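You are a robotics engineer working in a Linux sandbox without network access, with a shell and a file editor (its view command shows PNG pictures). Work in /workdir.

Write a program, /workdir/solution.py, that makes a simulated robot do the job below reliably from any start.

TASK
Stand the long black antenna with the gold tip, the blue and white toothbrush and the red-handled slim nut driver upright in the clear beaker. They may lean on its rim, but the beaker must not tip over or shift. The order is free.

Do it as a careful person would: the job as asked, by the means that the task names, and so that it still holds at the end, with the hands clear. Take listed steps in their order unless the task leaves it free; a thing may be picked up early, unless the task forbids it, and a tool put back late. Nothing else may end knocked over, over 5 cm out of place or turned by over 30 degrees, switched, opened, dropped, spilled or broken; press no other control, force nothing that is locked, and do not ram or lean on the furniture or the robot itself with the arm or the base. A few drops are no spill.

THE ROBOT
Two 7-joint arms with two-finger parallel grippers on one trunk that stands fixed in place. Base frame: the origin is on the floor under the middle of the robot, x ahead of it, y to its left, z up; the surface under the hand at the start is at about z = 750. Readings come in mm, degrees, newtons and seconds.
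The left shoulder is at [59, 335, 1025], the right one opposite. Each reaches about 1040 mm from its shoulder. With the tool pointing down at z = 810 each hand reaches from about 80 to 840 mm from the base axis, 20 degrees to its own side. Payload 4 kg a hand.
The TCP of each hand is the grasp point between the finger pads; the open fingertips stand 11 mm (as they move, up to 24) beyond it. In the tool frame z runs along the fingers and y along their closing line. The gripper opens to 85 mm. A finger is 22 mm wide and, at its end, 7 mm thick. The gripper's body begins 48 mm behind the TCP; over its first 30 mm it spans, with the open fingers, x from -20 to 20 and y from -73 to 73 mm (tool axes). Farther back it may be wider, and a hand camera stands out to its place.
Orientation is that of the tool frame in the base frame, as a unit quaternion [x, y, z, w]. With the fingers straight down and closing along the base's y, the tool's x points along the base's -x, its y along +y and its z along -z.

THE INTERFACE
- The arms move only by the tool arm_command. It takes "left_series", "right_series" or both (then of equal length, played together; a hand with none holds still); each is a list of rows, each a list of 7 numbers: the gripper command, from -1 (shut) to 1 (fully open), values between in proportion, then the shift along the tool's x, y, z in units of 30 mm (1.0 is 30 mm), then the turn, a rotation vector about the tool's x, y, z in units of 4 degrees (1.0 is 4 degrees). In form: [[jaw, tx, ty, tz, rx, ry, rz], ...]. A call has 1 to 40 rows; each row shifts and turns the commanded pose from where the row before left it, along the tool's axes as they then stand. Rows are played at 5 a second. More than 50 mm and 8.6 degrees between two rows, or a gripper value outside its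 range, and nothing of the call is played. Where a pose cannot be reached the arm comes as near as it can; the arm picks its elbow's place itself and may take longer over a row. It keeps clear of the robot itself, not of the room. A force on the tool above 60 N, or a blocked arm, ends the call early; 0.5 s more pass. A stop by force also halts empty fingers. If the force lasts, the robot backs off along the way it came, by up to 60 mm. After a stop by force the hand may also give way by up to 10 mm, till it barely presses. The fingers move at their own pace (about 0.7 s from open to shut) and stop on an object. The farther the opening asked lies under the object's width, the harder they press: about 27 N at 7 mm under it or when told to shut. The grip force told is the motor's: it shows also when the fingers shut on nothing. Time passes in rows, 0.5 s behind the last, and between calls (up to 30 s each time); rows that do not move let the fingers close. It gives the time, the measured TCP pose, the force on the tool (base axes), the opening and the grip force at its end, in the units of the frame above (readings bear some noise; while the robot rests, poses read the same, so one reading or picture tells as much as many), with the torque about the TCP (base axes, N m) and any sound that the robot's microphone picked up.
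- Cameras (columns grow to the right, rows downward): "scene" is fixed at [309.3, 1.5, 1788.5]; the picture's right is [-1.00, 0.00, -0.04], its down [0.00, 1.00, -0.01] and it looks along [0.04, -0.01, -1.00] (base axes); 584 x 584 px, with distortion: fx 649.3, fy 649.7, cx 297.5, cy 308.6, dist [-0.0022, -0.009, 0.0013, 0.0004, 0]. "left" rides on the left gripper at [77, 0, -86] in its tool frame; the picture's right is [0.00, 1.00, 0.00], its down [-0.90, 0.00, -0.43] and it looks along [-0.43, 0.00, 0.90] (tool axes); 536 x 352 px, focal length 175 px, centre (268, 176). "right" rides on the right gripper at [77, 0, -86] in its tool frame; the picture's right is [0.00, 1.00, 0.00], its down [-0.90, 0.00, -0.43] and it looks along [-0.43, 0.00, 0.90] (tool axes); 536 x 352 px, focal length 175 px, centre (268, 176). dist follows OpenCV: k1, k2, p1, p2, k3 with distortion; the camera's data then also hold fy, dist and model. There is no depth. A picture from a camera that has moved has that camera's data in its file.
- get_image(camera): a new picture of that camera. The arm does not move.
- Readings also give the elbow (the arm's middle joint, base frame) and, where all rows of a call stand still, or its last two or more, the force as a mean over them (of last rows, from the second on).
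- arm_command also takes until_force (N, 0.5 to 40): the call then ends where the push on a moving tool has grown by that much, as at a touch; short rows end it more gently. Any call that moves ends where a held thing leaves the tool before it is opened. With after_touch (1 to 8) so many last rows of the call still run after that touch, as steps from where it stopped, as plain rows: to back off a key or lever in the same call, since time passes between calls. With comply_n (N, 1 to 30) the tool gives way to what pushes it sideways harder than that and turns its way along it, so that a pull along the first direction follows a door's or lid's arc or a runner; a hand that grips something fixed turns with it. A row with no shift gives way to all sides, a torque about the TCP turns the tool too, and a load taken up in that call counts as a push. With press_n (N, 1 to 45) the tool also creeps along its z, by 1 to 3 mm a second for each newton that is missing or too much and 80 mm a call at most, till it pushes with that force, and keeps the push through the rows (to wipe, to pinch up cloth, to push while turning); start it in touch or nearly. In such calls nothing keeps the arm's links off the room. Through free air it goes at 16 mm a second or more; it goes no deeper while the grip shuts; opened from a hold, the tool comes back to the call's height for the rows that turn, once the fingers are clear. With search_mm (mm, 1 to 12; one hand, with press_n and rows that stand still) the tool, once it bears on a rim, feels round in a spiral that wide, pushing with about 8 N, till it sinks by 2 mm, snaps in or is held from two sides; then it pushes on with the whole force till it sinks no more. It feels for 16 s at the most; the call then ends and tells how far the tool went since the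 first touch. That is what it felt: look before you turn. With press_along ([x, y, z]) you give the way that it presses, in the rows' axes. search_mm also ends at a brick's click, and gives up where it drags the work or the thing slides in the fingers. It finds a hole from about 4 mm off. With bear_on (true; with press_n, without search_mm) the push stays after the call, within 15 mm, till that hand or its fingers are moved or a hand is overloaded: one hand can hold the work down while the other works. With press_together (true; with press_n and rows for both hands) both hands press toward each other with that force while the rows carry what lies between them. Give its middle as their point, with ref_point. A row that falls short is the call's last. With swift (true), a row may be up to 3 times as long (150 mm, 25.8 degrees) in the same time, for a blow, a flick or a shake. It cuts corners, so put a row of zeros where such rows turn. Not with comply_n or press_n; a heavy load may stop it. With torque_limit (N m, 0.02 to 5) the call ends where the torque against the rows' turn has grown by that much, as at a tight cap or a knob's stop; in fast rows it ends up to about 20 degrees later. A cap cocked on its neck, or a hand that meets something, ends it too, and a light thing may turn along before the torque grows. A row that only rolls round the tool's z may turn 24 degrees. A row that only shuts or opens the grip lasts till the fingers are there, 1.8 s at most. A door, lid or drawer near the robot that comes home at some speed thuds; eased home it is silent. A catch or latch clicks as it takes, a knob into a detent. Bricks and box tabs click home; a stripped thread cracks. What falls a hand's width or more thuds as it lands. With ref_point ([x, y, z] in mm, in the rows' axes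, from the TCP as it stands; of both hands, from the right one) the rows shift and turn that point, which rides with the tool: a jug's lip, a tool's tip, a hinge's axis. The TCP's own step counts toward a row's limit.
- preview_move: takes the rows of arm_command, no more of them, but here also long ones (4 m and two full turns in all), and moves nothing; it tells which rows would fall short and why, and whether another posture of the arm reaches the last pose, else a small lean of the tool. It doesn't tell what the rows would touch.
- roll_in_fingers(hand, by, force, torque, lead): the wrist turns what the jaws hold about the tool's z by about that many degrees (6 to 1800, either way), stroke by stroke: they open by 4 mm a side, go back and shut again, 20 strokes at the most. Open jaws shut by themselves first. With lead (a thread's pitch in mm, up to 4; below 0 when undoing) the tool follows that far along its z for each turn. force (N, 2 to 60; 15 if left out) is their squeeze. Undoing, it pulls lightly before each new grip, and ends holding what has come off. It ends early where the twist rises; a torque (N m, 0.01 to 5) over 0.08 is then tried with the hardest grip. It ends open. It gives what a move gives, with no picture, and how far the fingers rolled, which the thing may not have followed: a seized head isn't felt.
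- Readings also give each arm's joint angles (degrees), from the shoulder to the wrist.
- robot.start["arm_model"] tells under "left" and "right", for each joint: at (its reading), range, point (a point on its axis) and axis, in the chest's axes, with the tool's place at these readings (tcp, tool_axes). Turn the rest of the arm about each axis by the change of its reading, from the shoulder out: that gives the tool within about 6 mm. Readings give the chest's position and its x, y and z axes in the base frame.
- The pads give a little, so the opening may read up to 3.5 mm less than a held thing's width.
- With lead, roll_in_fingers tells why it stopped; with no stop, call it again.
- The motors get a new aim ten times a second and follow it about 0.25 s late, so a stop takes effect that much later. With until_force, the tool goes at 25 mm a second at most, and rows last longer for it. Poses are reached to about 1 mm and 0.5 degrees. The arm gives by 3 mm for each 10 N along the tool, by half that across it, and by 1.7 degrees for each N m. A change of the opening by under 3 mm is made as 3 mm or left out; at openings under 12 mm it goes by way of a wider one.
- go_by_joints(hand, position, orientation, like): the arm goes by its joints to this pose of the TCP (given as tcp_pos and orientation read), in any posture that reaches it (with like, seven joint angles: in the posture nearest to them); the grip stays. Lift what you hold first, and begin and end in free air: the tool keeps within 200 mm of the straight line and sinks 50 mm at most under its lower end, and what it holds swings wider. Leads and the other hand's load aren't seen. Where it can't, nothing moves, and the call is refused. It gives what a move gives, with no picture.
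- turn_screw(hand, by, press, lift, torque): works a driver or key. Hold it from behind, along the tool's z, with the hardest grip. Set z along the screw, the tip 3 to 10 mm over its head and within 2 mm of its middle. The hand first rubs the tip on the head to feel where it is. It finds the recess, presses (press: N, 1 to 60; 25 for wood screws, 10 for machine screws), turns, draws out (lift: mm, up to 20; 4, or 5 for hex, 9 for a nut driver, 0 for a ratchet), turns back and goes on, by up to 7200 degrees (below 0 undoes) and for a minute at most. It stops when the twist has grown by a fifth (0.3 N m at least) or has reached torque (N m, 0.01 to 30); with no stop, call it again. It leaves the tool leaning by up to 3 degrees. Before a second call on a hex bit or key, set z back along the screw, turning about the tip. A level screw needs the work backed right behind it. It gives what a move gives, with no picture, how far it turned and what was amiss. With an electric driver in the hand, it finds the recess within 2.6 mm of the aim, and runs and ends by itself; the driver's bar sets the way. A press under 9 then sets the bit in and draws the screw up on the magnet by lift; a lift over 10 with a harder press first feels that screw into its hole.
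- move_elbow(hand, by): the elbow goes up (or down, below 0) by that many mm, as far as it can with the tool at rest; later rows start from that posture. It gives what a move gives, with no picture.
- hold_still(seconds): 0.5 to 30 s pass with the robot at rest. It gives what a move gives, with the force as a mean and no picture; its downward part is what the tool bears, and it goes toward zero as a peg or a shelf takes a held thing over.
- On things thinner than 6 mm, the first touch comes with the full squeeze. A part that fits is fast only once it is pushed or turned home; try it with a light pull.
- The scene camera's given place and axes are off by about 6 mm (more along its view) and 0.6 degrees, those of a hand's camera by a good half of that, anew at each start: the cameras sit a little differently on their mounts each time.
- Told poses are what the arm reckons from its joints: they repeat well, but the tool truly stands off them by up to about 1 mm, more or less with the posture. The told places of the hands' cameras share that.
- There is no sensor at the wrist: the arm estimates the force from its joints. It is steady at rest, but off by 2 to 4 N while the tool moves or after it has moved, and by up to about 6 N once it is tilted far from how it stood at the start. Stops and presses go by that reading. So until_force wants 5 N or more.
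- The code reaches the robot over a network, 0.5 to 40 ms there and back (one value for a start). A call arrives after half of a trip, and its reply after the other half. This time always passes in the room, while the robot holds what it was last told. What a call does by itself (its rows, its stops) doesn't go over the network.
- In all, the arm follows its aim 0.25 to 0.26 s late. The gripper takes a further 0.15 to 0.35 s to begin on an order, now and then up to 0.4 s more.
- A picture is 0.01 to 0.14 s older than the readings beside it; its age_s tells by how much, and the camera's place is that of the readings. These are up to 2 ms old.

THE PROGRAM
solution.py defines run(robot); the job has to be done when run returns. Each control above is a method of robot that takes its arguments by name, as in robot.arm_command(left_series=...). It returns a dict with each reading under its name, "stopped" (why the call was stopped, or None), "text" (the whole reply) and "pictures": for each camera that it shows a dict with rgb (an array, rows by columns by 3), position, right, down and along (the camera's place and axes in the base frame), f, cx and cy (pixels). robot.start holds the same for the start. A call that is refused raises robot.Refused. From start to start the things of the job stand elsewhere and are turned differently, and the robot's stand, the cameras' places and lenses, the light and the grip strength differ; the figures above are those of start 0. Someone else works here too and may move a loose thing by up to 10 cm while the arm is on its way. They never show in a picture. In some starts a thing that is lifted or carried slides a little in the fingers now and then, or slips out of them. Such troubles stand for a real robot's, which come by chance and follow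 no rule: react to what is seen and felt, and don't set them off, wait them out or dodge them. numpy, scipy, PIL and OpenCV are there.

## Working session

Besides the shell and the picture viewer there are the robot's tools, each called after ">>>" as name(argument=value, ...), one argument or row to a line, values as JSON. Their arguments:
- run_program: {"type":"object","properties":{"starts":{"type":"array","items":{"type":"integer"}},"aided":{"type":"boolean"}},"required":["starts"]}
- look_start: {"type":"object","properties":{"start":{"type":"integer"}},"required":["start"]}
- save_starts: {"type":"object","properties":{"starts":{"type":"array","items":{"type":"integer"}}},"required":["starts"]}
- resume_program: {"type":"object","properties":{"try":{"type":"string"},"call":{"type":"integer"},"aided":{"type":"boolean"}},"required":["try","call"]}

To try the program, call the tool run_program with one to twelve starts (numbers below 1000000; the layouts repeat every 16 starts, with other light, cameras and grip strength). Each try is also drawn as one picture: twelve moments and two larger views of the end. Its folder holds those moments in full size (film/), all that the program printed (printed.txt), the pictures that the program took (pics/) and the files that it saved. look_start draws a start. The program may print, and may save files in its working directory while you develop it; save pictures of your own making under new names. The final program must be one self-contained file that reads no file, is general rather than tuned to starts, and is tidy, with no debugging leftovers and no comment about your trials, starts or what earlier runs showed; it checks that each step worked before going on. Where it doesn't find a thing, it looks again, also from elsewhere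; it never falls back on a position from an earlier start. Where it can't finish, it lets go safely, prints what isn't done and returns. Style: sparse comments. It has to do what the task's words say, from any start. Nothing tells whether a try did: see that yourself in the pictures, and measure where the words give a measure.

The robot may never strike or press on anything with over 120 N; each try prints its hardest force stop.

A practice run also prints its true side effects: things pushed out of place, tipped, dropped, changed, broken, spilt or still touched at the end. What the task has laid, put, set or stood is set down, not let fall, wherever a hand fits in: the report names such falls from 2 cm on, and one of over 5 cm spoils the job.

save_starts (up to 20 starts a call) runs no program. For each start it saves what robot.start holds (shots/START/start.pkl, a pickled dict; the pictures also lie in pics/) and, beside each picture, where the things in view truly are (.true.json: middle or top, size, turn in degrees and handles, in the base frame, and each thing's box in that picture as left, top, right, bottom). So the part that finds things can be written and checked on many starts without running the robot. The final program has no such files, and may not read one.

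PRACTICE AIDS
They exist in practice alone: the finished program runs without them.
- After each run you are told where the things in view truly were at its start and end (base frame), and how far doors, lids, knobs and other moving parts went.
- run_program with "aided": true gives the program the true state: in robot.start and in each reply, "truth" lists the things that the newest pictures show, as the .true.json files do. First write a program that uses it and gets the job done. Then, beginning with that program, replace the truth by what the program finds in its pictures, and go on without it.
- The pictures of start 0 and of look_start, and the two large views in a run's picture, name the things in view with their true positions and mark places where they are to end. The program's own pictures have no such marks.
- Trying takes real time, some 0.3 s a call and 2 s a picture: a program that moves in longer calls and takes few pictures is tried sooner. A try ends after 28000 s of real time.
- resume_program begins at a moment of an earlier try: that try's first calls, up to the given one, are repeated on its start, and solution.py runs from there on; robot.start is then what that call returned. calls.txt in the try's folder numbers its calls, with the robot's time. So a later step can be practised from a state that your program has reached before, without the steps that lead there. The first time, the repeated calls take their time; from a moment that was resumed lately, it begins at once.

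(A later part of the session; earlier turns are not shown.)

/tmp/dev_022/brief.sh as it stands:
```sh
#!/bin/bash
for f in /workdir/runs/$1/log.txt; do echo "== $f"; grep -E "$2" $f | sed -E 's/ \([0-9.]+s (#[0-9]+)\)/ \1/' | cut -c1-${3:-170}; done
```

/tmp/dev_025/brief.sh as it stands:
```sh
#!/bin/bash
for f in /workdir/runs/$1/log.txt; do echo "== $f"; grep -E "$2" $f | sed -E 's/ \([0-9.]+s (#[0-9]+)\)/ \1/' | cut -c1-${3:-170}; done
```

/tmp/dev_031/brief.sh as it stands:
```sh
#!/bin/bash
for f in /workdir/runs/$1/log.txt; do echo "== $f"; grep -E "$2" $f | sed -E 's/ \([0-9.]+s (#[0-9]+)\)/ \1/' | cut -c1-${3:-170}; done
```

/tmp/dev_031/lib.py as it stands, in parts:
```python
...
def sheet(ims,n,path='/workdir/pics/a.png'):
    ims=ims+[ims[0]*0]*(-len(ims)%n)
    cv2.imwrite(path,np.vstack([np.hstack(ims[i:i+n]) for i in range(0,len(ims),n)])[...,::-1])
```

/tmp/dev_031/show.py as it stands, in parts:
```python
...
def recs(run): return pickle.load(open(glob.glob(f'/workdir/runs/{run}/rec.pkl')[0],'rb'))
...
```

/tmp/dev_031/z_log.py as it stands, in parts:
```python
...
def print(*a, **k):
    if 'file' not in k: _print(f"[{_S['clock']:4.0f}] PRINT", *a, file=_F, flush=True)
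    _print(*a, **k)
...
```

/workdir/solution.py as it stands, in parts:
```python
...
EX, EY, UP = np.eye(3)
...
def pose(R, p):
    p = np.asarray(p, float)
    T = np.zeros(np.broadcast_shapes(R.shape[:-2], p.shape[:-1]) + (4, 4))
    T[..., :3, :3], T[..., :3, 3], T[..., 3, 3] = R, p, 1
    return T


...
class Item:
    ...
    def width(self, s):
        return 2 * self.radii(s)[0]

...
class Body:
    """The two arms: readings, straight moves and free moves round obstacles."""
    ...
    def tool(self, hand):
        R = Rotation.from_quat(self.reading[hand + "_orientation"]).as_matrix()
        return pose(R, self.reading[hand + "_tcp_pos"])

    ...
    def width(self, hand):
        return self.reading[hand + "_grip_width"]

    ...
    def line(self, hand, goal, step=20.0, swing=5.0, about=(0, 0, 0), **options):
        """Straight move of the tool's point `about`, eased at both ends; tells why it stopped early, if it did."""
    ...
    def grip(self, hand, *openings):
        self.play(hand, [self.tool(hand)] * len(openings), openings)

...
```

View /workdir/runs/032_start346/film.png

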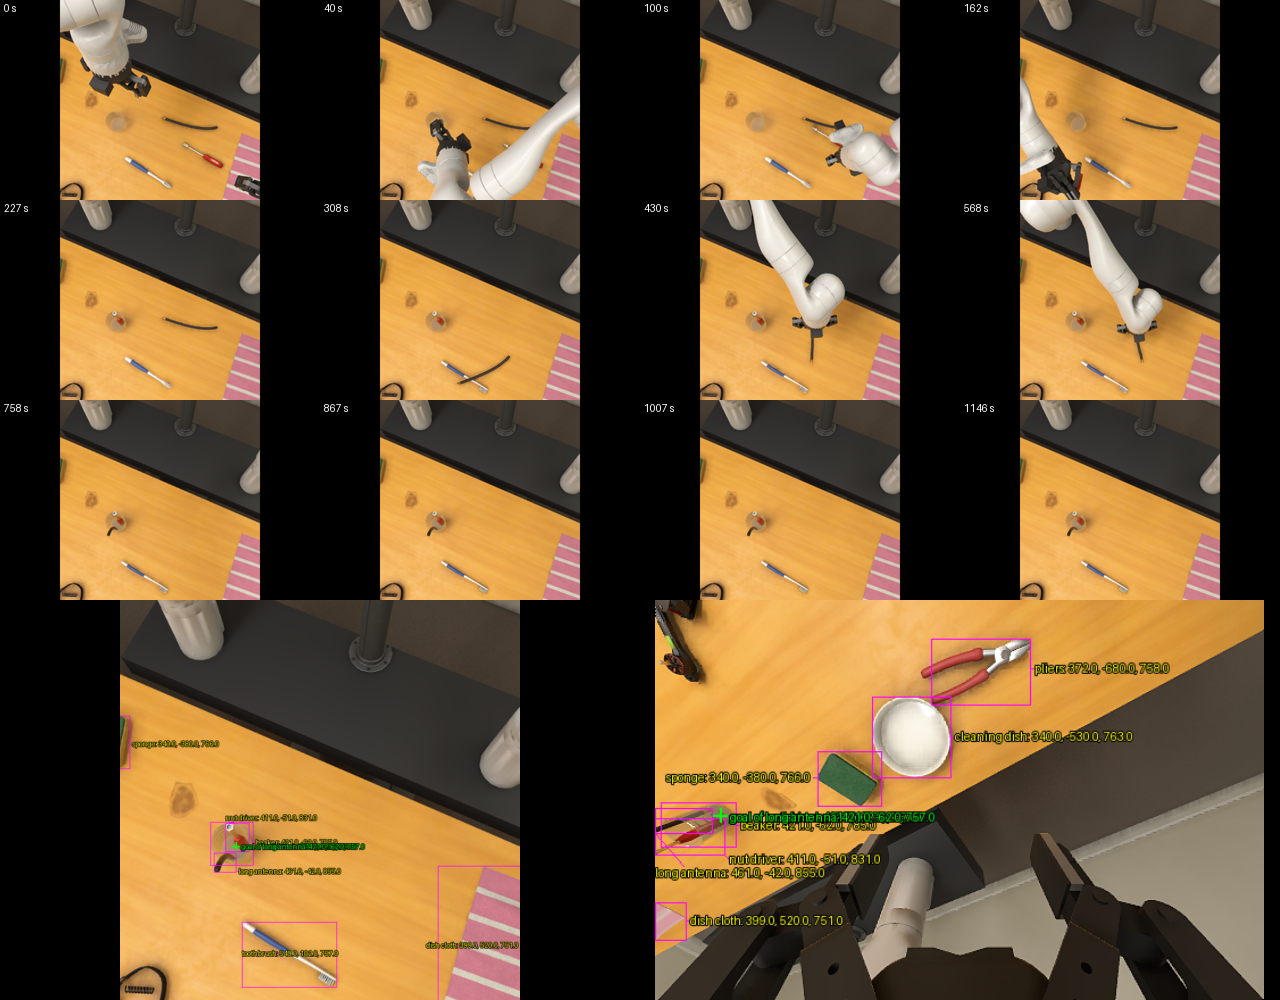

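View /workdir/runs/032_start339/film.png

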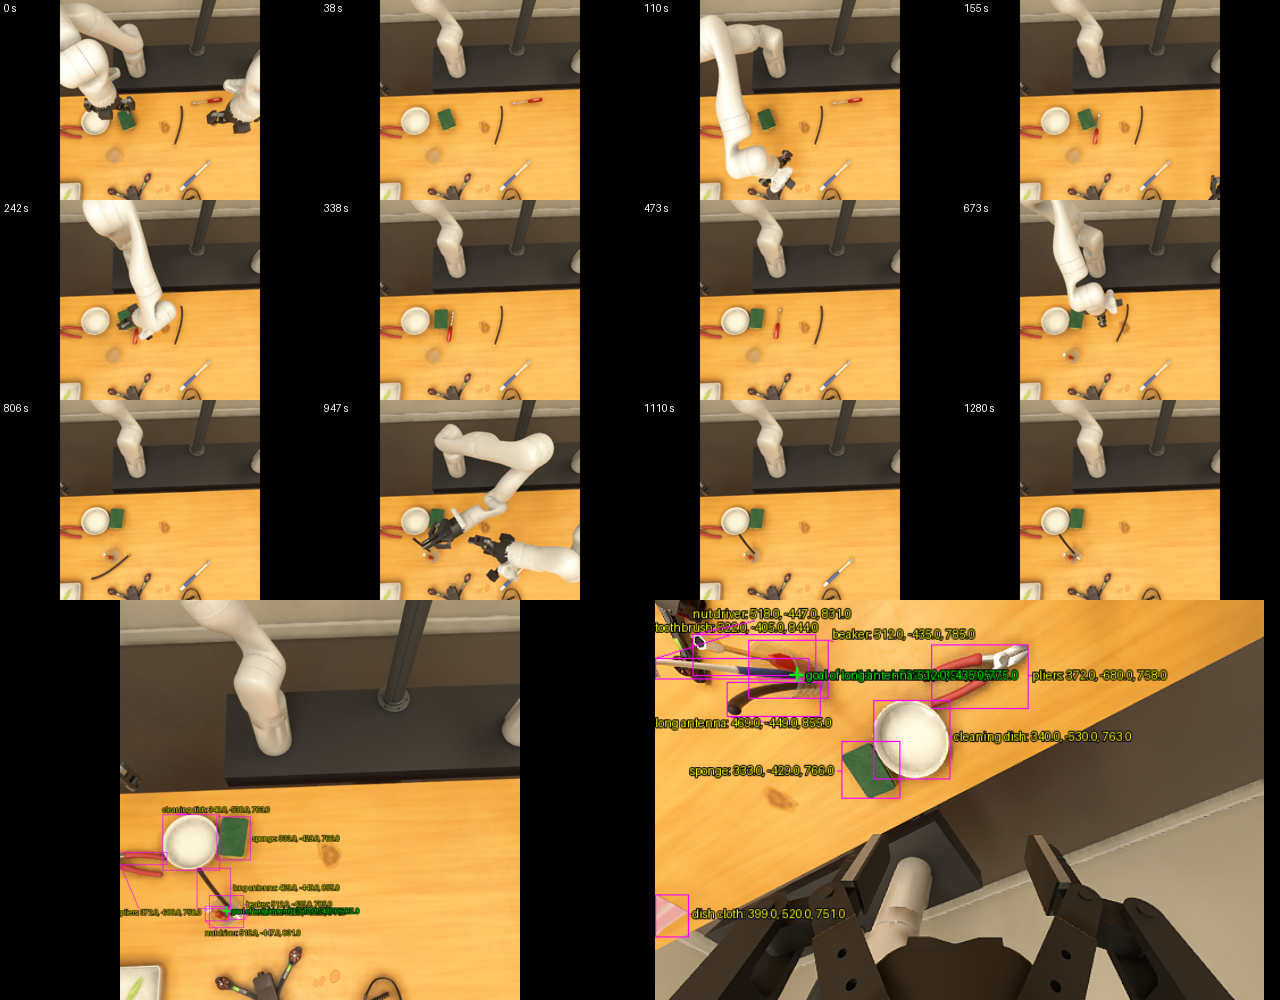

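```bash
cd /workdir; cat dev/show.py; for s in 344 343; do dev/brief.sh "032_start$s" "PRINT|STOP|BARRED|REFUSED|pick |plan |SLIP|resting|laying|has_moved|wide=True|Trace|lower|IN tooth|IN ant|insertion|arrange|check_hold False" 200; done
```

```text
exec(open('/workdir/dev/lib.py').read())
TH={t.name:t for t in ITEMS+(BEAKER,)}
def recs(run): return pickle.load(open(glob.glob(f'/workdir/runs/{run}/rec.pkl')[0],'rb'))
def mkview(v):
    n,pic,P,vis=v; V=View(pic,np.zeros((0,4))); V.pose=P; V.visible=np.unpackbits(vis)[:V.wood.size].reshape(V.wood.shape)>0; return V
if __name__=='__main__':
    R=recs(sys.argv[1]); ims=[]
    if len(sys.argv)==2: print([(i,r[0],r[1]) for i,r in enumerate(R)]); sys.exit()
    half=int(os.environ.get('H',130)); k=float(os.environ.get('K',2))
    for i in sys.argv[2:]:
        tag,n,views,things=R[int(i)]
        for v in views:
            V=mkview(v); th=[(TH[nm].edges,T) for nm,T in things]
            c=TH[things[0][0]].middle(things[0][1]) if things else V.pose[:3,3]+200*V.pose[:3,2]
            im=draw(V,[] if os.environ.get('RAW') else th,k,half,c,True); cv2.putText(im,f'{i} {tag} #{v[0]}',(4,14),0,.5,(255,255,0),1); ims.append(im)
    sheet(ims,int(os.environ.get('N',min(len(ims),4 if len(ims)>6 or len(ims)==4 else 3))))
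== /workdir/runs/032_start344/log.txt
[  80] arrange {'nut driver': -70, 'antenna': 15, 'toothbrush': 160} #36
[  80] plan nut driver (0.9, 'left', 118, 0, -1) #36
[ 118] pick nut driver True w5.6 F42.0 z24.4 #52
[ 122] insertion near=False 0.5 foot[  4.7 -12.9   6.3] lean2.0@-70 #54
[ 146] insertion near=True 0.1 foot[  4.7 -12.9   6.3] lean2.0@-70 #65
[ 163] lower True foot[  6.1 -13.2   5.8] lean1.6@-84 want foot[  4.7 -12.9   6.3] lean2.0@-70 F[3.4, -1.1, 4.7] #74
[ 217] arrange {'nut driver': -50, 'antenna': 35, 'toothbrush': -180} #101
[ 217] plan antenna (2.3, 'left', 115, 0, -1) #101
[ 239] pick antenna True w7.3 F42.8 z24.6 #112
[ 243] insertion near=False 1.9 foot[ 8.6 10.3  6.6] lean9.2@50 #114
[ 272] insertion near=True 1.8 foot[ 8.6 10.3  6.6] lean9.2@50 #128
[ 292]   STOP 136 arm_command stopped in row 10 (left hand): the force on the tool changed by as much as  | None
[ 293] lower True foot[ 8.5 10.1  4.8] lean9.2@50 want foot[ 8.6 10.3  6.6] lean9.2@50 F[5.0, -2.0, 4.0] #137
      IN antenna foot[10.9 12.9  3.5] lean7.7@53 mid[ 685.4 -149.7  855.3]  lost=[] #158
[ 334] arrange {'nut driver': -50, 'antenna': 35, 'toothbrush': -180} #158
[ 334] plan toothbrush (3.9, 'right', 138, 0, -1) #158
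[ 377] pick toothbrush True w9.2 F43.8 z23.9 #175
[ 381] insertion near=False 3.1 foot[-3.1  0.8  6.8] lean15.2@165 #177
[ 388] follow REFUSED right [-13.6  17.  -26.2 131.8  57.4  -2.5  42. ] tool[ 481.6 -203.6  892.8] #180
[ 411] insertion near=True 2.7 foot[-3.1  0.8  6.8] lean15.2@165 #192
[ 415] fit_held toothbrush wide=True q0.18 0.12 ev0.7 d[-11.1  -0.   -5.6] r[  0.  -72.5  -0.1] mid[ 659.  -126.1  955.1] foot[707.6 -48.5 929.7] lean74.5@-122  #194
[ 415] check_hold False beaker [ 665.2 -175.1] w9.2  #194
[ 415] lower False foot[-15.1   4.7  90.7] lean7.4@165 want foot[-3.1  0.8  6.8] lean15.2@165 F[2.2, 4.4, -2.4] #194
      IN antenna foot[10.4 13.6  3.5] lean7.6@51 mid[ 685.6 -149.4  855.4]  lost=[] #211
[ 451] insertion near=False 3.1 foot[-3.1  0.8  6.8] lean15.2@165 #211
[ 495] insertion near=True 2.7 foot[-3.1  0.8  6.8] lean15.2@165 #229
[ 499] fit_held toothbrush wide=True q0.18 0.06 ev0.8 d[-4.1 -0.  33.6] r[  0.  -59.8  -0. ] mid[ 638.9 -163.3  952.2] foot[686.2 -93.7 908.1] lean62.3@-124  #231
[ 499] check_hold False beaker [ 665.7 -175. ] w9.2  #231
[ 499] lower False foot[-13.5   5.   90.9] lean7.9@166 want foot[-3.1  0.8  6.8] lean15.2@165 F[2.9, 3.6, -2.1] #231
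      IN antenna foot[11.3 12.4  3.5] lean8.0@56 mid[ 686.7 -149.4  855.3]  lost=[] #250
[ 535] insertion near=False 2.2 foot[-3.2  0.   6.8] lean15.2@180 #250
[ 585] insertion near=True 1.8 foot[-3.2  0.   6.8] lean15.2@180 #272
[ 589] fit_held toothbrush wide=True q0.18 0.16 ev0.7 d[ -0.8   0.1 -53.9] r[ -0.  -83.5  -0.1] mid[657.8 -80.8 975.2] foot[683.4  10.4 967.8] lean85.5@-106  #274
[ 589] check_hold False beaker [ 666.2 -174.9] w9.2  #274
[ 589] lower False foot[-14.8   0.7  90.8] lean7.9@180 want foot[-3.2  0.   6.8] lean15.2@180 F[0.5, 3.3, -2.0] #274
      IN antenna foot[10.1 13.   3.5] lean7.5@54 mid[ 685.5 -149.9  855.4]  lost=[] #294
[ 630] insertion near=False 3.3 foot[-3.1  0.8  6.8] lean15.2@165 #294
[ 674] insertion near=True 2.9 foot[-3.1  0.8  6.8] lean15.2@165 #312
[ 693] lower True foot[-1.8  1.4  4.6] lean15.6@166 want foot[-3.1  0.8  6.8] lean15.2@165 F[1.6, 4.0, 0.2] #319
      IN antenna foot[11.2 10.6  3.5] lean8.5@62 mid[ 685.2 -150.3  855.1]  lost=['toothbrush'] #341
      IN antenna foot[10.7 14.   3.5] lean7.8@56 mid[ 684.8 -148.3  855.3]  lost=['toothbrush'] #361
[ 821] fit_resting toothbrush q0.50 flat0.35 ends[[541.0, -402.0, 758.0], [649.0, -246.0, 756.0]]  #375
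[ 821] arrange {'nut driver': -50, 'antenna': 35, 'toothbrush': -180} #375
[ 821] plan toothbrush (2.5, 'right', 125, 0, -1) #375
[ 841] pick toothbrush True w7.6 F43.7 z23.3 #386
[ 844] insertion near=False 2.2 foot[-5.1  1.4  6.8] lean13.7@165 #388
[ 869] fit_held toothbrush wide=True q0.16 0.11 ev0.9 d[ 8.5 -0.   0.4] r[ 0.  -0.9 -0.1] mid[ 593.3 -246.   958.5] foot[ 604.7 -247.4  864.2] lean7.0@173  #400
[ 869] check_hold False beaker [ 665.3 -175.2] w7.6  #400
[ 869] insertion near=False 1.9 foot[-5.1  1.4  6.8] lean13.7@165 #400
[ 894] fit_held toothbrush wide=True q0.16 0.11 ev0.8 d[ 8.6 -0.   0.4] r[ 0.  -1.  -0.1] mid[ 593.1 -246.1  958.3] foot[ 604.6 -247.4  864.1] lean7.0@173  #412
[ 894] check_hold False beaker [ 665.3 -175.2] w7.6  #412
[ 894] insertion near=False 1.9 foot[-5.1  1.4  6.8] lean13.7@165 #412
[ 917] fit_held toothbrush wide=True q0.28 0.16 ev2.0 d[ 6.4 -0.   4.1] r[ 0.1 -1.5 -0.1] mid[ 591.6 -249.   956.1] foot[ 603.6 -249.5  861.9] lean7.3@178  #423
[ 917] insertion near=True 2.0 foot[-5.1  1.4  6.8] lean13.7@165 #423
[ 922] check_hold False beaker [ 665.3 -175.2] w7.6  #425
[ 922] lower False foot[-15.6   4.4  90.7] lean6.9@165 want foot[-5.1  1.4  6.8] lean13.7@165 F[1.0, 3.5, -3.2] #425
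      IN antenna foot[ 9.6 13.   3.5] lean8.1@51 mid[ 684.9 -149.7  855.3]  lost=[] #440
[ 955] insertion near=False 2.5 foot[-3.1  0.8  6.8] lean15.2@165 #440
[ 998] insertion near=True 2.1 foot[-3.1  0.8  6.8] lean15.2@165 #458
[1017] lower True foot[-2.2 -0.8  2.5] lean15.3@163 want foot[-3.1  0.8  6.8] lean15.2@165 F[1.2, 3.8, -2.6] #465
      IN antenna foot[12.4 12.2  3.5] lean8.2@61 mid[ 686.3 -149.7  855.2] 
      IN toothbrush foot[24.8  8.4  4.9] lean36.0@-162 mid[ 637.3 -184.8  831.7]  lost=[] #487
[1087] PRINT All three stand in the beaker.
== /workdir/runs/032_start343/log.txt
[  98] arrange {'nut driver': -130, 'antenna': 145, 'toothbrush': 0} #44
[  98] plan nut driver (1.5, 'left', 118, 12, -1) #44
[ 140] pick nut driver True w6.0 F30.6 z25.9 #61
[ 144] insertion near=False 0.5 foot[ -8.8 -10.5   6.3] lean2.0@-130 #63
[ 171] insertion near=True 0.1 foot[ -8.8 -10.5   6.3] lean2.0@-130 #77
[ 185] lower True foot[ -9.1 -10.3   4. ] lean1.8@-130 want foot[ -8.8 -10.5   6.3] lean2.0@-130 F[-1.7, -0.2, 2.0] #84
[ 228] arrange {'nut driver': -130, 'antenna': 145, 'toothbrush': 0} #106
[ 228] plan antenna (5.7, 'left', 115, 0, -1) #106
[ 249] pick antenna True w7.2 F32.8 z24.3 #116
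[ 252] insertion near=False 5.4 foot[13.4 -1.2  6.6] lean9.2@-5 #118
[ 278] insertion near=True 5.5 foot[13.4 -1.2  6.6] lean9.2@-5 #130
[ 297] lower True foot[13.1 -1.   3.7] lean9.4@-4 want foot[13.4 -1.2  6.6] lean9.2@-5 F[-2.2, 0.5, 1.9] #138
      IN antenna foot[16.3 -2.2  3.5] lean8.4@13 mid[ 376.9 -145.5  855.2]  lost=[] #159
[ 339] arrange {'nut driver': -90, 'antenna': -5, 'toothbrush': 140} #159
[ 339] plan toothbrush (6.9, 'left', 108, 0, -1) #159
[ 370] pick toothbrush True w12.0 F32.8 z24.5 #170
[ 374] insertion near=False 5.0 foot[4.3 6.8 6.9] lean15.9@140 #172
[ 399] insertion near=True 5.2 foot[4.3 6.8 6.9] lean15.9@140 #184
[ 419] lower True foot[4.7 6.8 3.2] lean16.0@140 want foot[4.3 6.8 6.9] lean15.9@140 F[-1.2, -1.9, 1.2] #191
      IN antenna foot[16.  -1.2  3.5] lean8.2@13 mid[ 376.  -144.4  855.3] 
      IN toothbrush foot[ 15.8 -11.    4.7] lean32.9@144 mid[ 318.1 -126.6  834.5]  lost=[] #215
[ 494] PRINT All three stand in the beaker.
```

```bash
cd /workdir; awk -F'[][]' '$2+0>=400 && $2+0<=830' runs/032_start344/log.txt | grep -v "fit_beaker\|IN nut\|IN ant\|nut driver\|antenna" | cut -c1-190; cd dev; python3 show.py 032_start344
```

```text
[ 411] fit_held toothbrush wide=False q0.27 0.25 ev2.0 d[ 0.7  0.  -1.1] r[-0.1  0.7  0. ] mid[ 593.7 -245.7  950.7] foot[ 605.  -250.   856.5] lean7.3@159  (0.0s #192)
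[ 411] check_hold True beaker [ 665.2 -175.1] w9.2  (2.1s #192)
[ 411] insertion near=True 2.7 foot[-3.1  0.8  6.8] lean15.2@165 (0.4s #192)
[ 415] fit_held toothbrush wide=False q0.15 0.12 ev0.6 d[ 1.8  0.  -2.2] r[0.  1.9 0. ] mid[ 638.5 -166.4  936.8] foot[ 648.8 -172.4  842.6] lean7.2@150  (0.0s #194)
[ 415] fit_held toothbrush wide=True q0.18 0.12 ev0.7 d[-11.1  -0.   -5.6] r[  0.  -72.5  -0.1] mid[ 659.  -126.1  955.1] foot[707.6 -48.5 929.7] lean74.5@-122  (0.6s #194)
[ 415] check_hold False beaker [ 665.2 -175.1] w9.2  (2.0s #194)
[ 415] lower False foot[-15.1   4.7  90.7] lean7.4@165 want foot[-3.1  0.8  6.8] lean15.2@165 F[2.2, 4.4, -2.4] (2.0s #194)
[ 451] check_contents 
[ 451] check_beaker beaker [ 665.7 -175. ]  (9.1s #211)
[ 451] insertion near=False 3.1 foot[-3.1  0.8  6.8] lean15.2@165 (0.5s #211)
[ 495] fit_held toothbrush wide=False q0.24 0.23 ev1.7 d[ 1.5  0.  -0.8] r[0.  0.5 0. ] mid[ 593.8 -245.8  951.3] foot[ 605.2 -249.9  857. ] lean7.3@160  (0.1s #229)
[ 495] check_hold True beaker [ 665.7 -175. ] w9.2  (2.2s #229)
[ 495] insertion near=True 2.7 foot[-3.1  0.8  6.8] lean15.2@165 (0.4s #229)
[ 499] fit_held toothbrush wide=False q0.10 0.06 ev0.1 d[ 0.6  0.  -3.1] r[0.  0.3 0. ] mid[ 640.8 -164.4  935.7] foot[ 653.3 -168.1  841.6] lean7.8@164  (0.0s #231)
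[ 499] fit_held toothbrush wide=True q0.18 0.06 ev0.8 d[-4.1 -0.  33.6] r[  0.  -59.8  -0. ] mid[ 638.9 -163.3  952.2] foot[686.2 -93.7 908.1] lean62.3@-124  (0.7s #231)
[ 499] check_hold False beaker [ 665.7 -175. ] w9.2  (2.0s #231)
[ 499] lower False foot[-13.5   5.   90.9] lean7.9@166 want foot[-3.1  0.8  6.8] lean15.2@165 F[2.9, 3.6, -2.1] (2.0s #231)
[ 535] check_contents 
[ 535] check_beaker beaker [ 666.2 -174.9]  (9.7s #250)
[ 535] insertion near=False 2.2 foot[-3.2  0.   6.8] lean15.2@180 (0.4s #250)
[ 585] fit_held toothbrush wide=False q0.28 0.27 ev1.4 d[ 1.9  0.  -0.5] r[0.  0.8 0. ] mid[ 614.9 -262.7  951.3] foot[ 626.7 -264.1  857.1] lean7.2@173  (0.1s #272)
[ 585] check_hold True beaker [ 666.2 -174.9] w9.2  (2.0s #272)
[ 585] insertion near=True 1.8 foot[-3.2  0.   6.8] lean15.2@180 (0.4s #272)
[ 589] fit_held toothbrush wide=False q0.17 0.16 ev0.6 d[ 0.4  0.  -2. ] r[0.  0.9 0. ] mid[ 638.6 -173.   935.4] foot[ 651.4 -174.5  841.2] lean7.8@173  (0.0s #274)
[ 589] fit_held toothbrush wide=True q0.18 0.16 ev0.7 d[ -0.8   0.1 -53.9] r[ -0.  -83.5  -0.1] mid[657.8 -80.8 975.2] foot[683.4  10.4 967.8] lean85.5@-106  (0.7s #274)
[ 589] check_hold False beaker [ 666.2 -174.9] w9.2  (2.1s #274)
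[ 589] lower False foot[-14.8   0.7  90.8] lean7.9@180 want foot[-3.2  0.   6.8] lean15.2@180 F[0.5, 3.3, -2.0] (2.1s #274)
[ 630] check_contents 
[ 630] check_beaker beaker [ 666.4 -175.1]  (9.4s #294)
[ 630] insertion near=False 3.3 foot[-3.1  0.8  6.8] lean15.2@165 (0.5s #294)
[ 674] fit_held toothbrush wide=False q0.30 0.25 ev2.1 d[ 2.2 -0.   1. ] r[0.  0.3 0. ] mid[ 594.  -246.9  952. ] foot[ 605.9 -250.3  857.8] lean7.5@164  (0.0s #312)
[ 674] check_hold True beaker [ 666.4 -175.1] w9.2  (1.9s #312)
[ 674] insertion near=True 2.9 foot[-3.1  0.8  6.8] lean15.2@165 (0.3s #312)
[ 678] fit_held toothbrush wide=False q0.22 0.21 ev1.3 d[-0.9  0.  -1.2] r[ 0.1  0.5 -0. ] mid[ 639.7 -167.3  933.7] foot[ 651.2 -171.4  839.5] lean7.4@160  (0.1s #314)
[ 678] check_hold True beaker [ 666.4 -175.1] w9.2  (2.1s #314)
[ 684] fit_held toothbrush wide=False q0.24 0.20 ev1.3 d[-2.4  0.  -2.6] r[ 0.1  1.6 -0. ] mid[ 645.6 -168.2  890.6] foot[ 656.2 -173.9  796.4] lean7.3@152  (0.0s #316)
[ 684] check_hold True beaker [ 666.4 -175.1] w9.2  (1.2s #316)
[ 693] lower True foot[-1.8  1.4  4.6] lean15.6@166 want foot[-3.1  0.8  6.8] lean15.2@165 F[1.6, 4.0, 0.2] (3.3s #319)
[ 741] fit_standing toothbrush global=True q0.12 mid[ 645.2 -189.7  839.4] foot[ 22.  -13.3   4.4] lean26.5@-179  (0.8s #341)
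[ 741] presence toothbrush False 0.12 q0.12 (1.7s #341)
[ 741] check_contents 
[ 787] fit_standing toothbrush global=True q0.15 mid[ 683.  -150.4  847.3] foot[11.9 11.   3.5] lean9.1@67  (0.8s #361)
[ 787] presence toothbrush False 0.15 q0.15 (1.9s #361)
[ 787] check_contents 
[ 787] check_beaker beaker [ 665.3 -175.2]  (22.1s #361)
[ 815] recognise toothbrush NONE  (0.8s #372)
[ 821] fit_resting toothbrush q0.50 flat0.35 ends[[541.0, -402.0, 758.0], [649.0, -246.0, 756.0]]  (0.8s #375)
[ 821] plan toothbrush (2.5, 'right', 125, 0, -1) (2.0s #375)
[(0, 'recog', 7), (1, 'survey', 22), (2, 'recog', 25), (3, 'recog', 27), (4, 'recog', 36), (5, 'recog', 46), (6, 'recog', 48), (7, 'recog', 50), (8, 'held', 65), (9, 'held', 67), (10, 'held', 69), (11, 'survey', 101), (12, 'recog', 106), (13, 'recog', 108), (14, 'recog', 110), (15, 'held', 128), (16, 'held', 130), (17, 'held', 133), (18, 'survey', 158), (19, 'recog', 169), (20, 'recog', 171), (21, 'recog', 173), (22, 'held', 192), (23, 'held', 194), (24, 'held', 194), (25, 'survey', 211), (26, 'held', 229), (27, 'held', 231), (28, 'held', 231), (29, 'survey', 250), (30, 'held', 272), (31, 'held', 274), (32, 'held', 274), (33, 'survey', 294), (34, 'held', 312), (35, 'held', 314), (36, 'held', 316), (37, 'survey', 341), (38, 'survey', 361), (39, 'norecog', 372), (40, 'rest', 375), (41, 'recog', 380), (42, 'recog', 382), (43, 'recog', 384), (44, 'held', 400), (45, 'held', 400), (46, 'held', 412), (47, 'held', 412), (48, 'held', 423), (49, 'held', 423), (50, 'held', 425), (51, 'survey', 440), (52, 'held', 458), (53, 'held', 460), (54, 'held', 462), (55, 'survey', 487)]
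```

```bash
cd /workdir/dev; RAW=1 H=80 K=2.2 N=4 python3 show.py 032_start344 22 23 27 31 35 36 37 38 40; cp ../pics/a.png ../pics/b.png; H=110 K=2 N=3 python3 show.py 032_start339 $(python3 - <<'E'
__name__='x'
exec(open('/workdir/dev/show.py').read())
print(*[i for i,r in enumerate(recs('032_start339')) if r[0]=='rest'][:3])
E
)
```

```text
(no output)
```

View /workdir/pics/b.png

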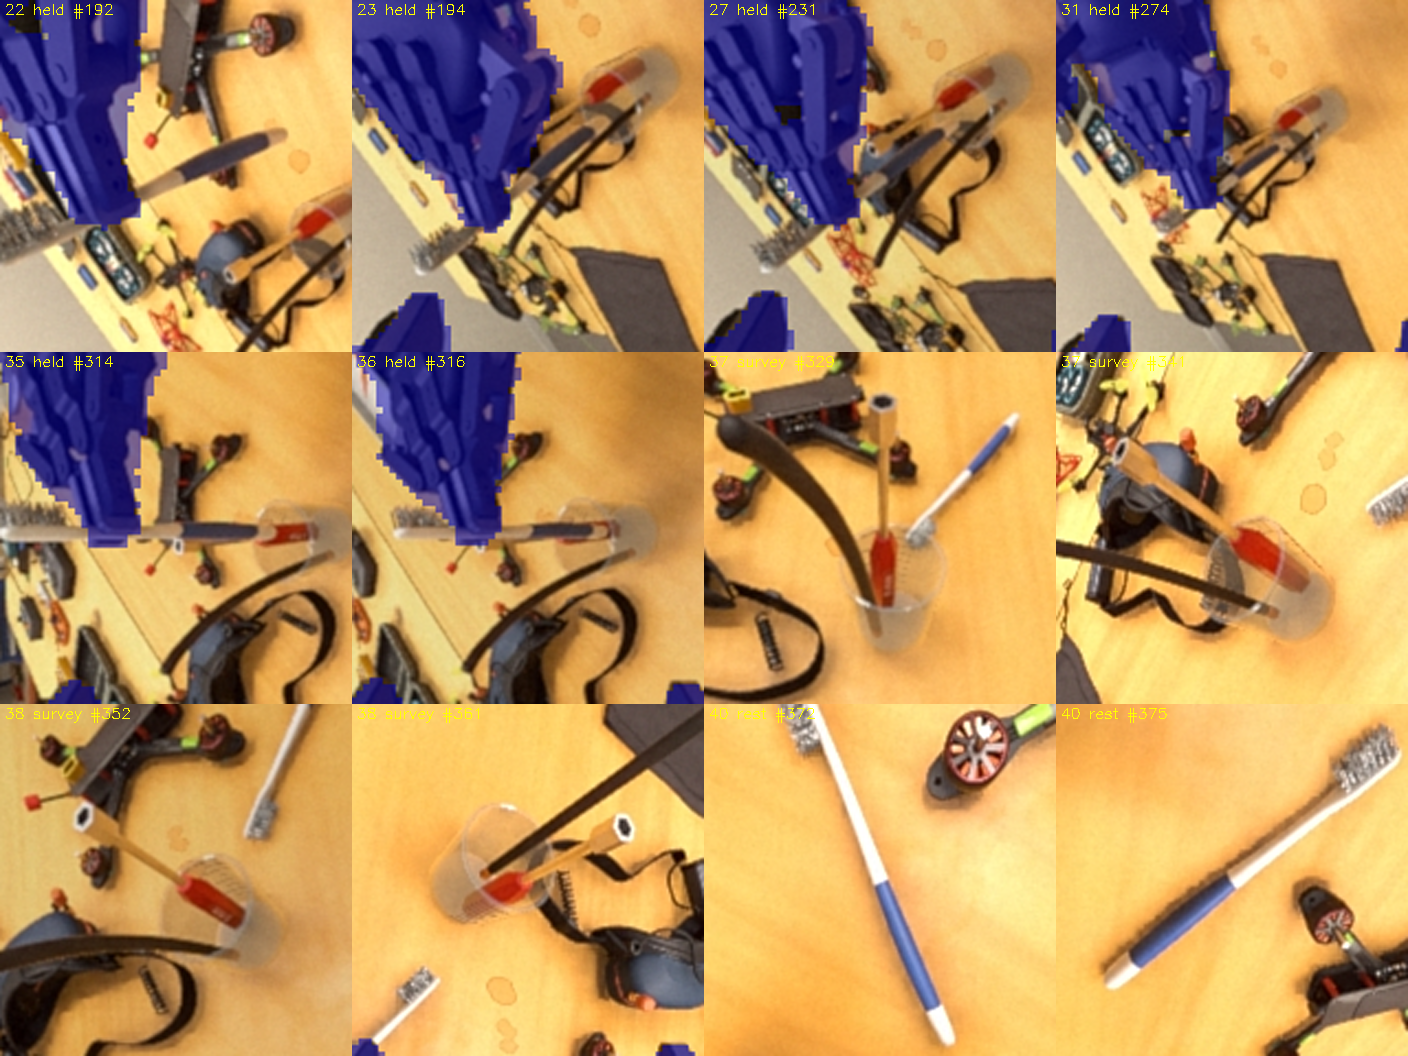

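View /workdir/pics/a.png

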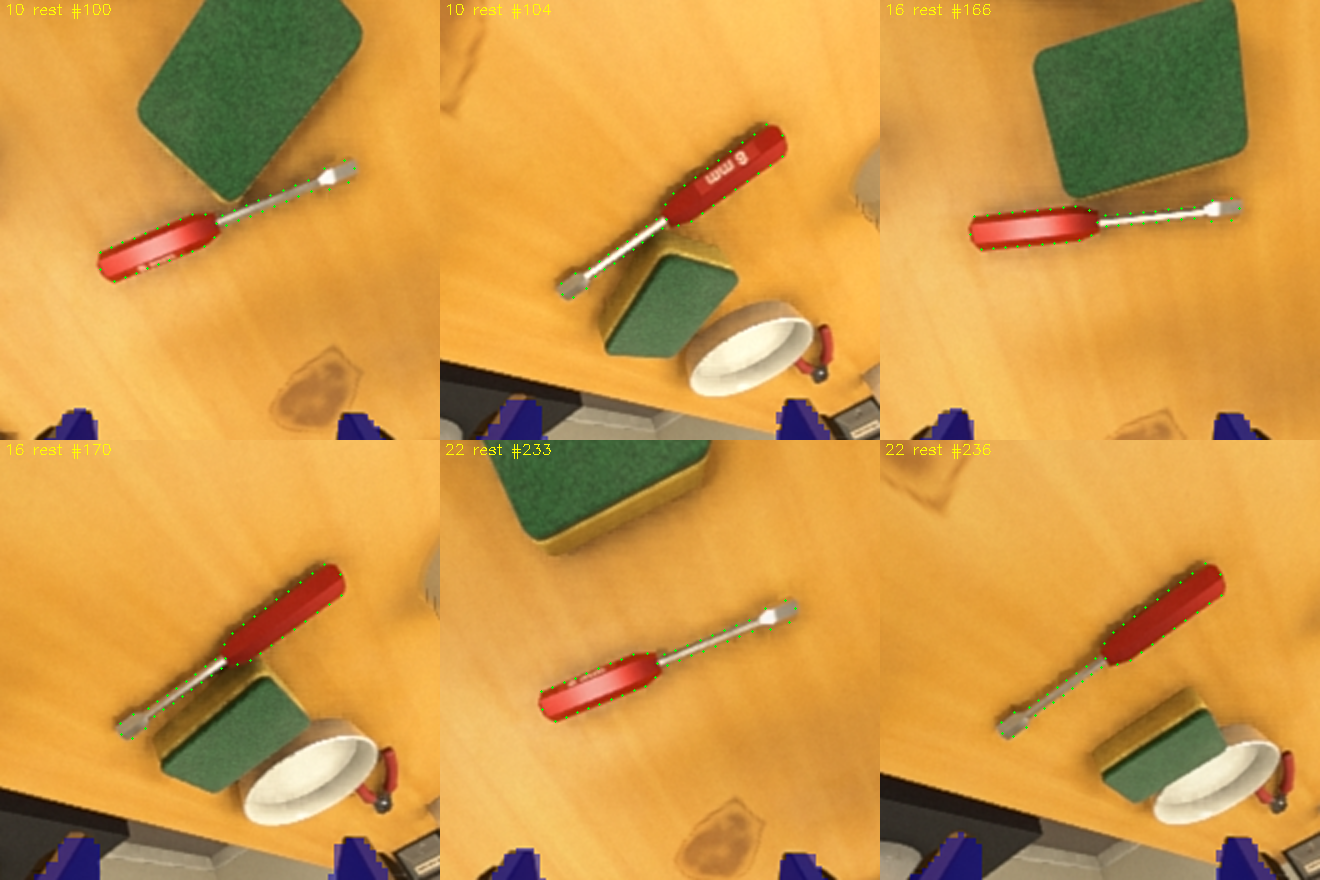

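```bash
cd /workdir; sed -n '314,327p' runs/032_start344/calls.txt | cut -c1-220; ls runs/032_start344 runs/032_start344/film; cat dev/lib.py | head -40
```

```text
314 678.4 s get_image
315 683.9 s arm_command
316 683.9 s get_image
317 688.5 s arm_command
318 690.6 s arm_command
319 692.7 s arm_command
320 694.6 s arm_command
321 697.3 s arm_command
322 700.1 s go_by_joints
323 702.6 s go_by_joints
324 705.2 s go_by_joints
325 708.5 s go_by_joints
326 711.1 s go_by_joints
327 713.5 s go_by_joints
runs/032_start344:
calls.txt
film
film.png
log.txt
pics
printed.txt
rec.pkl
solution.py

runs/032_start344/film:
00_0s.png
01_35s.png
02_78s.png
03_126s.png
04_183s.png
05_255s.png
06_372s.png
07_514s.png
08_711s.png
09_806s.png
10_947s.png
11_1087s.png
import pickle,json,time,glob,sys,os
for f in sorted(glob.glob('/workdir/dev/p[0-9]_*.py')): exec(compile(open(f).read(),f,'exec'))
np.set_printoptions(precision=2,suppress=True,linewidth=170)
class Fake:
    class Refused(Exception): pass
    def __init__(s,start): s.start=start
def load(s):
    d=pickle.load(open(f'/workdir/shots/{s}/start.pkl','rb')); T={}
    for c in ['scene','left','right']:
        for t in json.load(open(f'/workdir/shots/{s}/pics/000_{c}.true.json'))['things']: T.setdefault(t['name'],t)
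    return d,T
TN={'nut driver':'nut driver','toothbrush':'toothbrush','antenna':'long antenna'}
def true_lying(it,t):
    yaw=rad(t['yaw']); c=np.array(t['centre'],float)
    if it.curved: yaw+=np.pi; c=c-np.cross(UP,heading(yaw))*16
    return it.lying(c[0],c[1],yaw)
def draw(view,items,k=3,half=70,centre=None,mask=False):
    u,v=view.pixels(place(inverse(view.pose),np.array([centre]))); u,v=int(u[0]),int(v[0])
    rgb=view.picture['rgb'].copy()
    if mask: rgb[~view.visible]=rgb[~view.visible]//2+np.uint8([0,0,90])
    u=int(np.clip(u,0,rgb.shape[1]));v=int(np.clip(v,0,rgb.shape[0]))
    im=cv2.copyMakeBorder(rgb,half,half,half,half,0)[v:v+2*half,u:u+2*half]
    im=cv2.resize(im,None,fx=k,fy=k,interpolation=cv2.INTER_CUBIC)
    for e,T in items:
        T=inverse(view.pose)@T; c=place(T,e[:,:3]); al=e[:,3:6]@T[:3,:3].T; ray=unit(c); ac=unit(np.cross(al,ray))
        n=np.where(e[:,6:7]==0,np.cross(ray,ac),ac*e[:,6:7]); up=(ac@T[:3,2])**2
        r=np.where(e[:,6]==0,e[:,7],np.sqrt(e[:,7]**2*(1-up)+e[:,8]**2*up))
        for a,b in zip(*view.pixels(c+n*r[:,None])):
            if abs(a)<3000 and abs(b)<3000: cv2.circle(im,(int((a-u+half+.5)*k),int((b-v+half+.5)*k)),1,(0,255,0),-1)
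    return im
def sheet(ims,n,path='/workdir/pics/a.png'):
    ims=ims+[ims[0]*0]*(-len(ims)%n)
    cv2.imwrite(path,np.vstack([np.hstack(ims[i:i+n]) for i in range(0,len(ims),n)])[...,::-1])
```

```bash
cd /workdir; cp solution.py /tmp/solution_032.py; cat dev/p[0-9]_*.py > solution.py; cat >> solution.py <<'E'

def run(robot):
    body = Body(robot); hand = 'right'; body.opening[hand] = 0.0; ims = []
    def shot(tag):
        r = robot.get_image(camera='left'); ims.append(r['pictures']['left']['rgb'])
        r2 = robot.get_image(camera='right'); ims.append(r2['pictures']['right']['rgb'])
        print(tag, body.width(hand), body.reading['right_force'], [(t['name'], t['centre'], t.get('tilt')) for t in r['truth'] if t['name'] in ('toothbrush', 'beaker')])
    shot('start'); print(body.tool(hand).round(2))
    w = body.width(hand)
    body.grip(hand, w + 4, w + 9, w + 14); shot('open')
    for k in range(3):
        body.line(hand, body.tool(hand) @ pose(np.eye(3), -25 * UP), step=10); shot('back')
    cv2.imwrite('sheet.png', np.vstack([np.hstack(ims[i:i + 2]) for i in range(0, len(ims), 2)])[..., ::-1])
E
```

```text
(no output)
```

>>> resume_program(
  try="032_start344",
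  call=319,
  aided=true,
)

```text
start 344: the program ran to its end; ended at 704 s after 14 calls; force stops 0; side effects: brush is still touched; picture: runs/033_start344/film.png
truly, at the start (base frame, mm): toothbrush middle [515.0, -112.0, 758.0], turned 158.0 degrees; beaker middle [665.0, -174.0, 785.0], turned 80.0 degrees; nut driver middle [660.0, 100.0, 759.0], turned 61.0 degrees; long antenna middle [719.0, 336.0, 755.0], turned -84.0 degrees; front right bare motor middle [662.0, -334.0, 771.0], turned to -0.0 degrees (shut 0.0, open 360.0); third head strap link middle [720.0, -140.0, 762.0], turned to -0.0 degrees (shut -60.0, open 60.0); second head strap link middle [733.0, -169.0, 762.0], turned to -0.0 degrees (shut -60.0, open 60.0); fourth head strap link middle [741.0, -114.0, 762.0], turned to -0.0 degrees (shut -60.0, open 60.0); first head strap link middle [759.0, -184.0, 762.0], turned to -0.0 degrees (shut -60.0, open 60.0); spiral cable wrap middle [758.0, -152.0, 756.0], turned 112.0 degrees; sponge middle [390.0, -430.0, 766.0]; dish cloth middle [449.0, 470.0, 751.0], its own corners [[584.0, 631.0, 751.0], [290.0, 604.0, 752.0], [312.0, 311.0, 751.0], [610.0, 333.0, 752.0]], 100% lying open; fifth head strap link middle [776.0, -107.0, 762.0], turned to -0.0 degrees (shut -60.0, open 60.0); rear right bare motor middle [804.0, -288.0, 771.0], turned to -0.0 degrees (shut 0.0, open 360.0); sixth head strap link middle [808.0, -112.0, 762.0], turned to -0.0 degrees (shut -60.0, open 60.0); bare quadcopter middle [765.0, -388.0, 780.0], turned -162.0 degrees
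truly, at the end (base frame, mm): toothbrush middle [621.0, -195.0, 844.0], turned -153.0 degrees; beaker middle [665.0, -174.0, 785.0], turned 80.0 degrees; nut driver middle [671.0, -190.0, 831.0], turned -60.0 degrees; long antenna middle [694.0, -138.0, 855.0], turned -125.0 degrees; front right bare motor middle [662.0, -334.0, 771.0], turned to -0.0 degrees (shut 0.0, open 360.0); second head strap link middle [733.0, -169.0, 762.0], turned to -0.0 degrees (shut -60.0, open 60.0); third head strap link middle [720.0, -140.0, 762.0], turned to -0.0 degrees (shut -60.0, open 60.0); first head strap link middle [759.0, -184.0, 762.0], turned to -0.0 degrees (shut -60.0, open 60.0); spiral cable wrap middle [758.0, -152.0, 756.0], turned 112.0 degrees; fourth head strap link middle [741.0, -114.0, 762.0], turned to -0.0 degrees (shut -60.0, open 60.0); rear right bare motor middle [804.0, -288.0, 771.0], turned to -0.0 degrees (shut 0.0, open 360.0); bare quadcopter middle [765.0, -388.0, 780.0], turned -162.0 degrees; fifth head strap link middle [776.0, -107.0, 762.0], turned to -0.0 degrees (shut -60.0, open 60.0); sixth head strap link middle [808.0, -112.0, 762.0], turned to -0.0 degrees (shut -60.0, open 60.0); sponge middle [390.0, -430.0, 766.0]; front left bare motor middle [713.0, -492.0, 771.0], turned to 0.0 degrees (shut 0.0, open 360.0)
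truly, parts that move: front right bare motor turns from 0 (shut) to 360 (open) degrees: -0 at the start, -0 to -0 on the way, -0 at the end; third head strap link turns from -60 (shut) to 60 (open) degrees: -0 at the start, -0 to -0 on the way, -0 at the end; second head strap link turns from -60 (shut) to 60 (open) degrees: -0 at the start, -0 to -0 on the way, -0 at the end; fourth head strap link turns from -60 (shut) to 60 (open) degrees: -0 at the start, -0 to -0 on the way, -0 at the end; first head strap link turns from -60 (shut) to 60 (open) degrees: -0 at the start, -0 to -0 on the way, -0 at the end; fifth head strap link turns from -60 (shut) to 60 (open) degrees: -0 at the start, -0 to -0 on the way, -0 at the end; rear right bare motor turns from 0 (shut) to 360 (open) degrees: -0 at the start, -0 to -0 on the way, -0 at the end; sixth head strap link turns from -60 (shut) to 60 (open) degrees: -0 at the start, -0 to -0 on the way, -0 at the end
start 9.2 [-0.3, 4.0, 0.5] [('toothbrush', [639.0, -170.0, 845.0], 93), ('beaker', [665.0, -174.0, 785.0], 0)]
[[-2.600e-01  8.300e-01  4.900e-01  6.199e+02]
 [ 6.000e-02 -4.900e-01  8.700e-01 -1.809e+02]
 [ 9.600e-01  2.600e-01  8.000e-02  8.835e+02]
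 [ 0.000e+00  0.000e+00  0.000e+00  1.000e+00]]
open 22.7 [1.5, 4.6, -0.7] [('toothbrush', [631.0, -169.0, 843.0], 105), ('beaker', [665.0, -174.0, 785.0], 0)]
back 22.7 [3.1, 3.6, -2.0] [('toothbrush', [630.0, -180.0, 835.0], 116), ('beaker', [665.0, -174.0, 785.0], 0)]
back 22.7 [-0.4, 4.2, -2.0] [('toothbrush', [625.0, -191.0, 840.0], 120), ('beaker', [665.0, -174.0, 785.0], 0)]
back 22.7 [1.6, 4.0, -3.0] [('toothbrush', [621.0, -195.0, 844.0], 123), ('beaker', [665.0, -174.0, 785.0], 0)]
```

```bash
cd /workdir; cp /tmp/solution_032.py solution.py; python3 -c "
import cv2,numpy as np
a=cv2.imread('runs/033_start344/sheet.png');h=352
L=[cv2.resize(a[i*h:(i+1)*h,:536][60:300,130:370],None,fx=1.15,fy=1.15,interpolation=cv2.INTER_CUBIC) for i in range(5)]
R=[cv2.resize(a[i*h:(i+1)*h,536:][60:300,148:388],None,fx=1.15,fy=1.15,interpolation=cv2.INTER_CUBIC) for i in range(5)]
cv2.imwrite('pics/a.png',np.vstack([np.hstack(L),np.hstack(R)]))"
```

```text
(no output)
```

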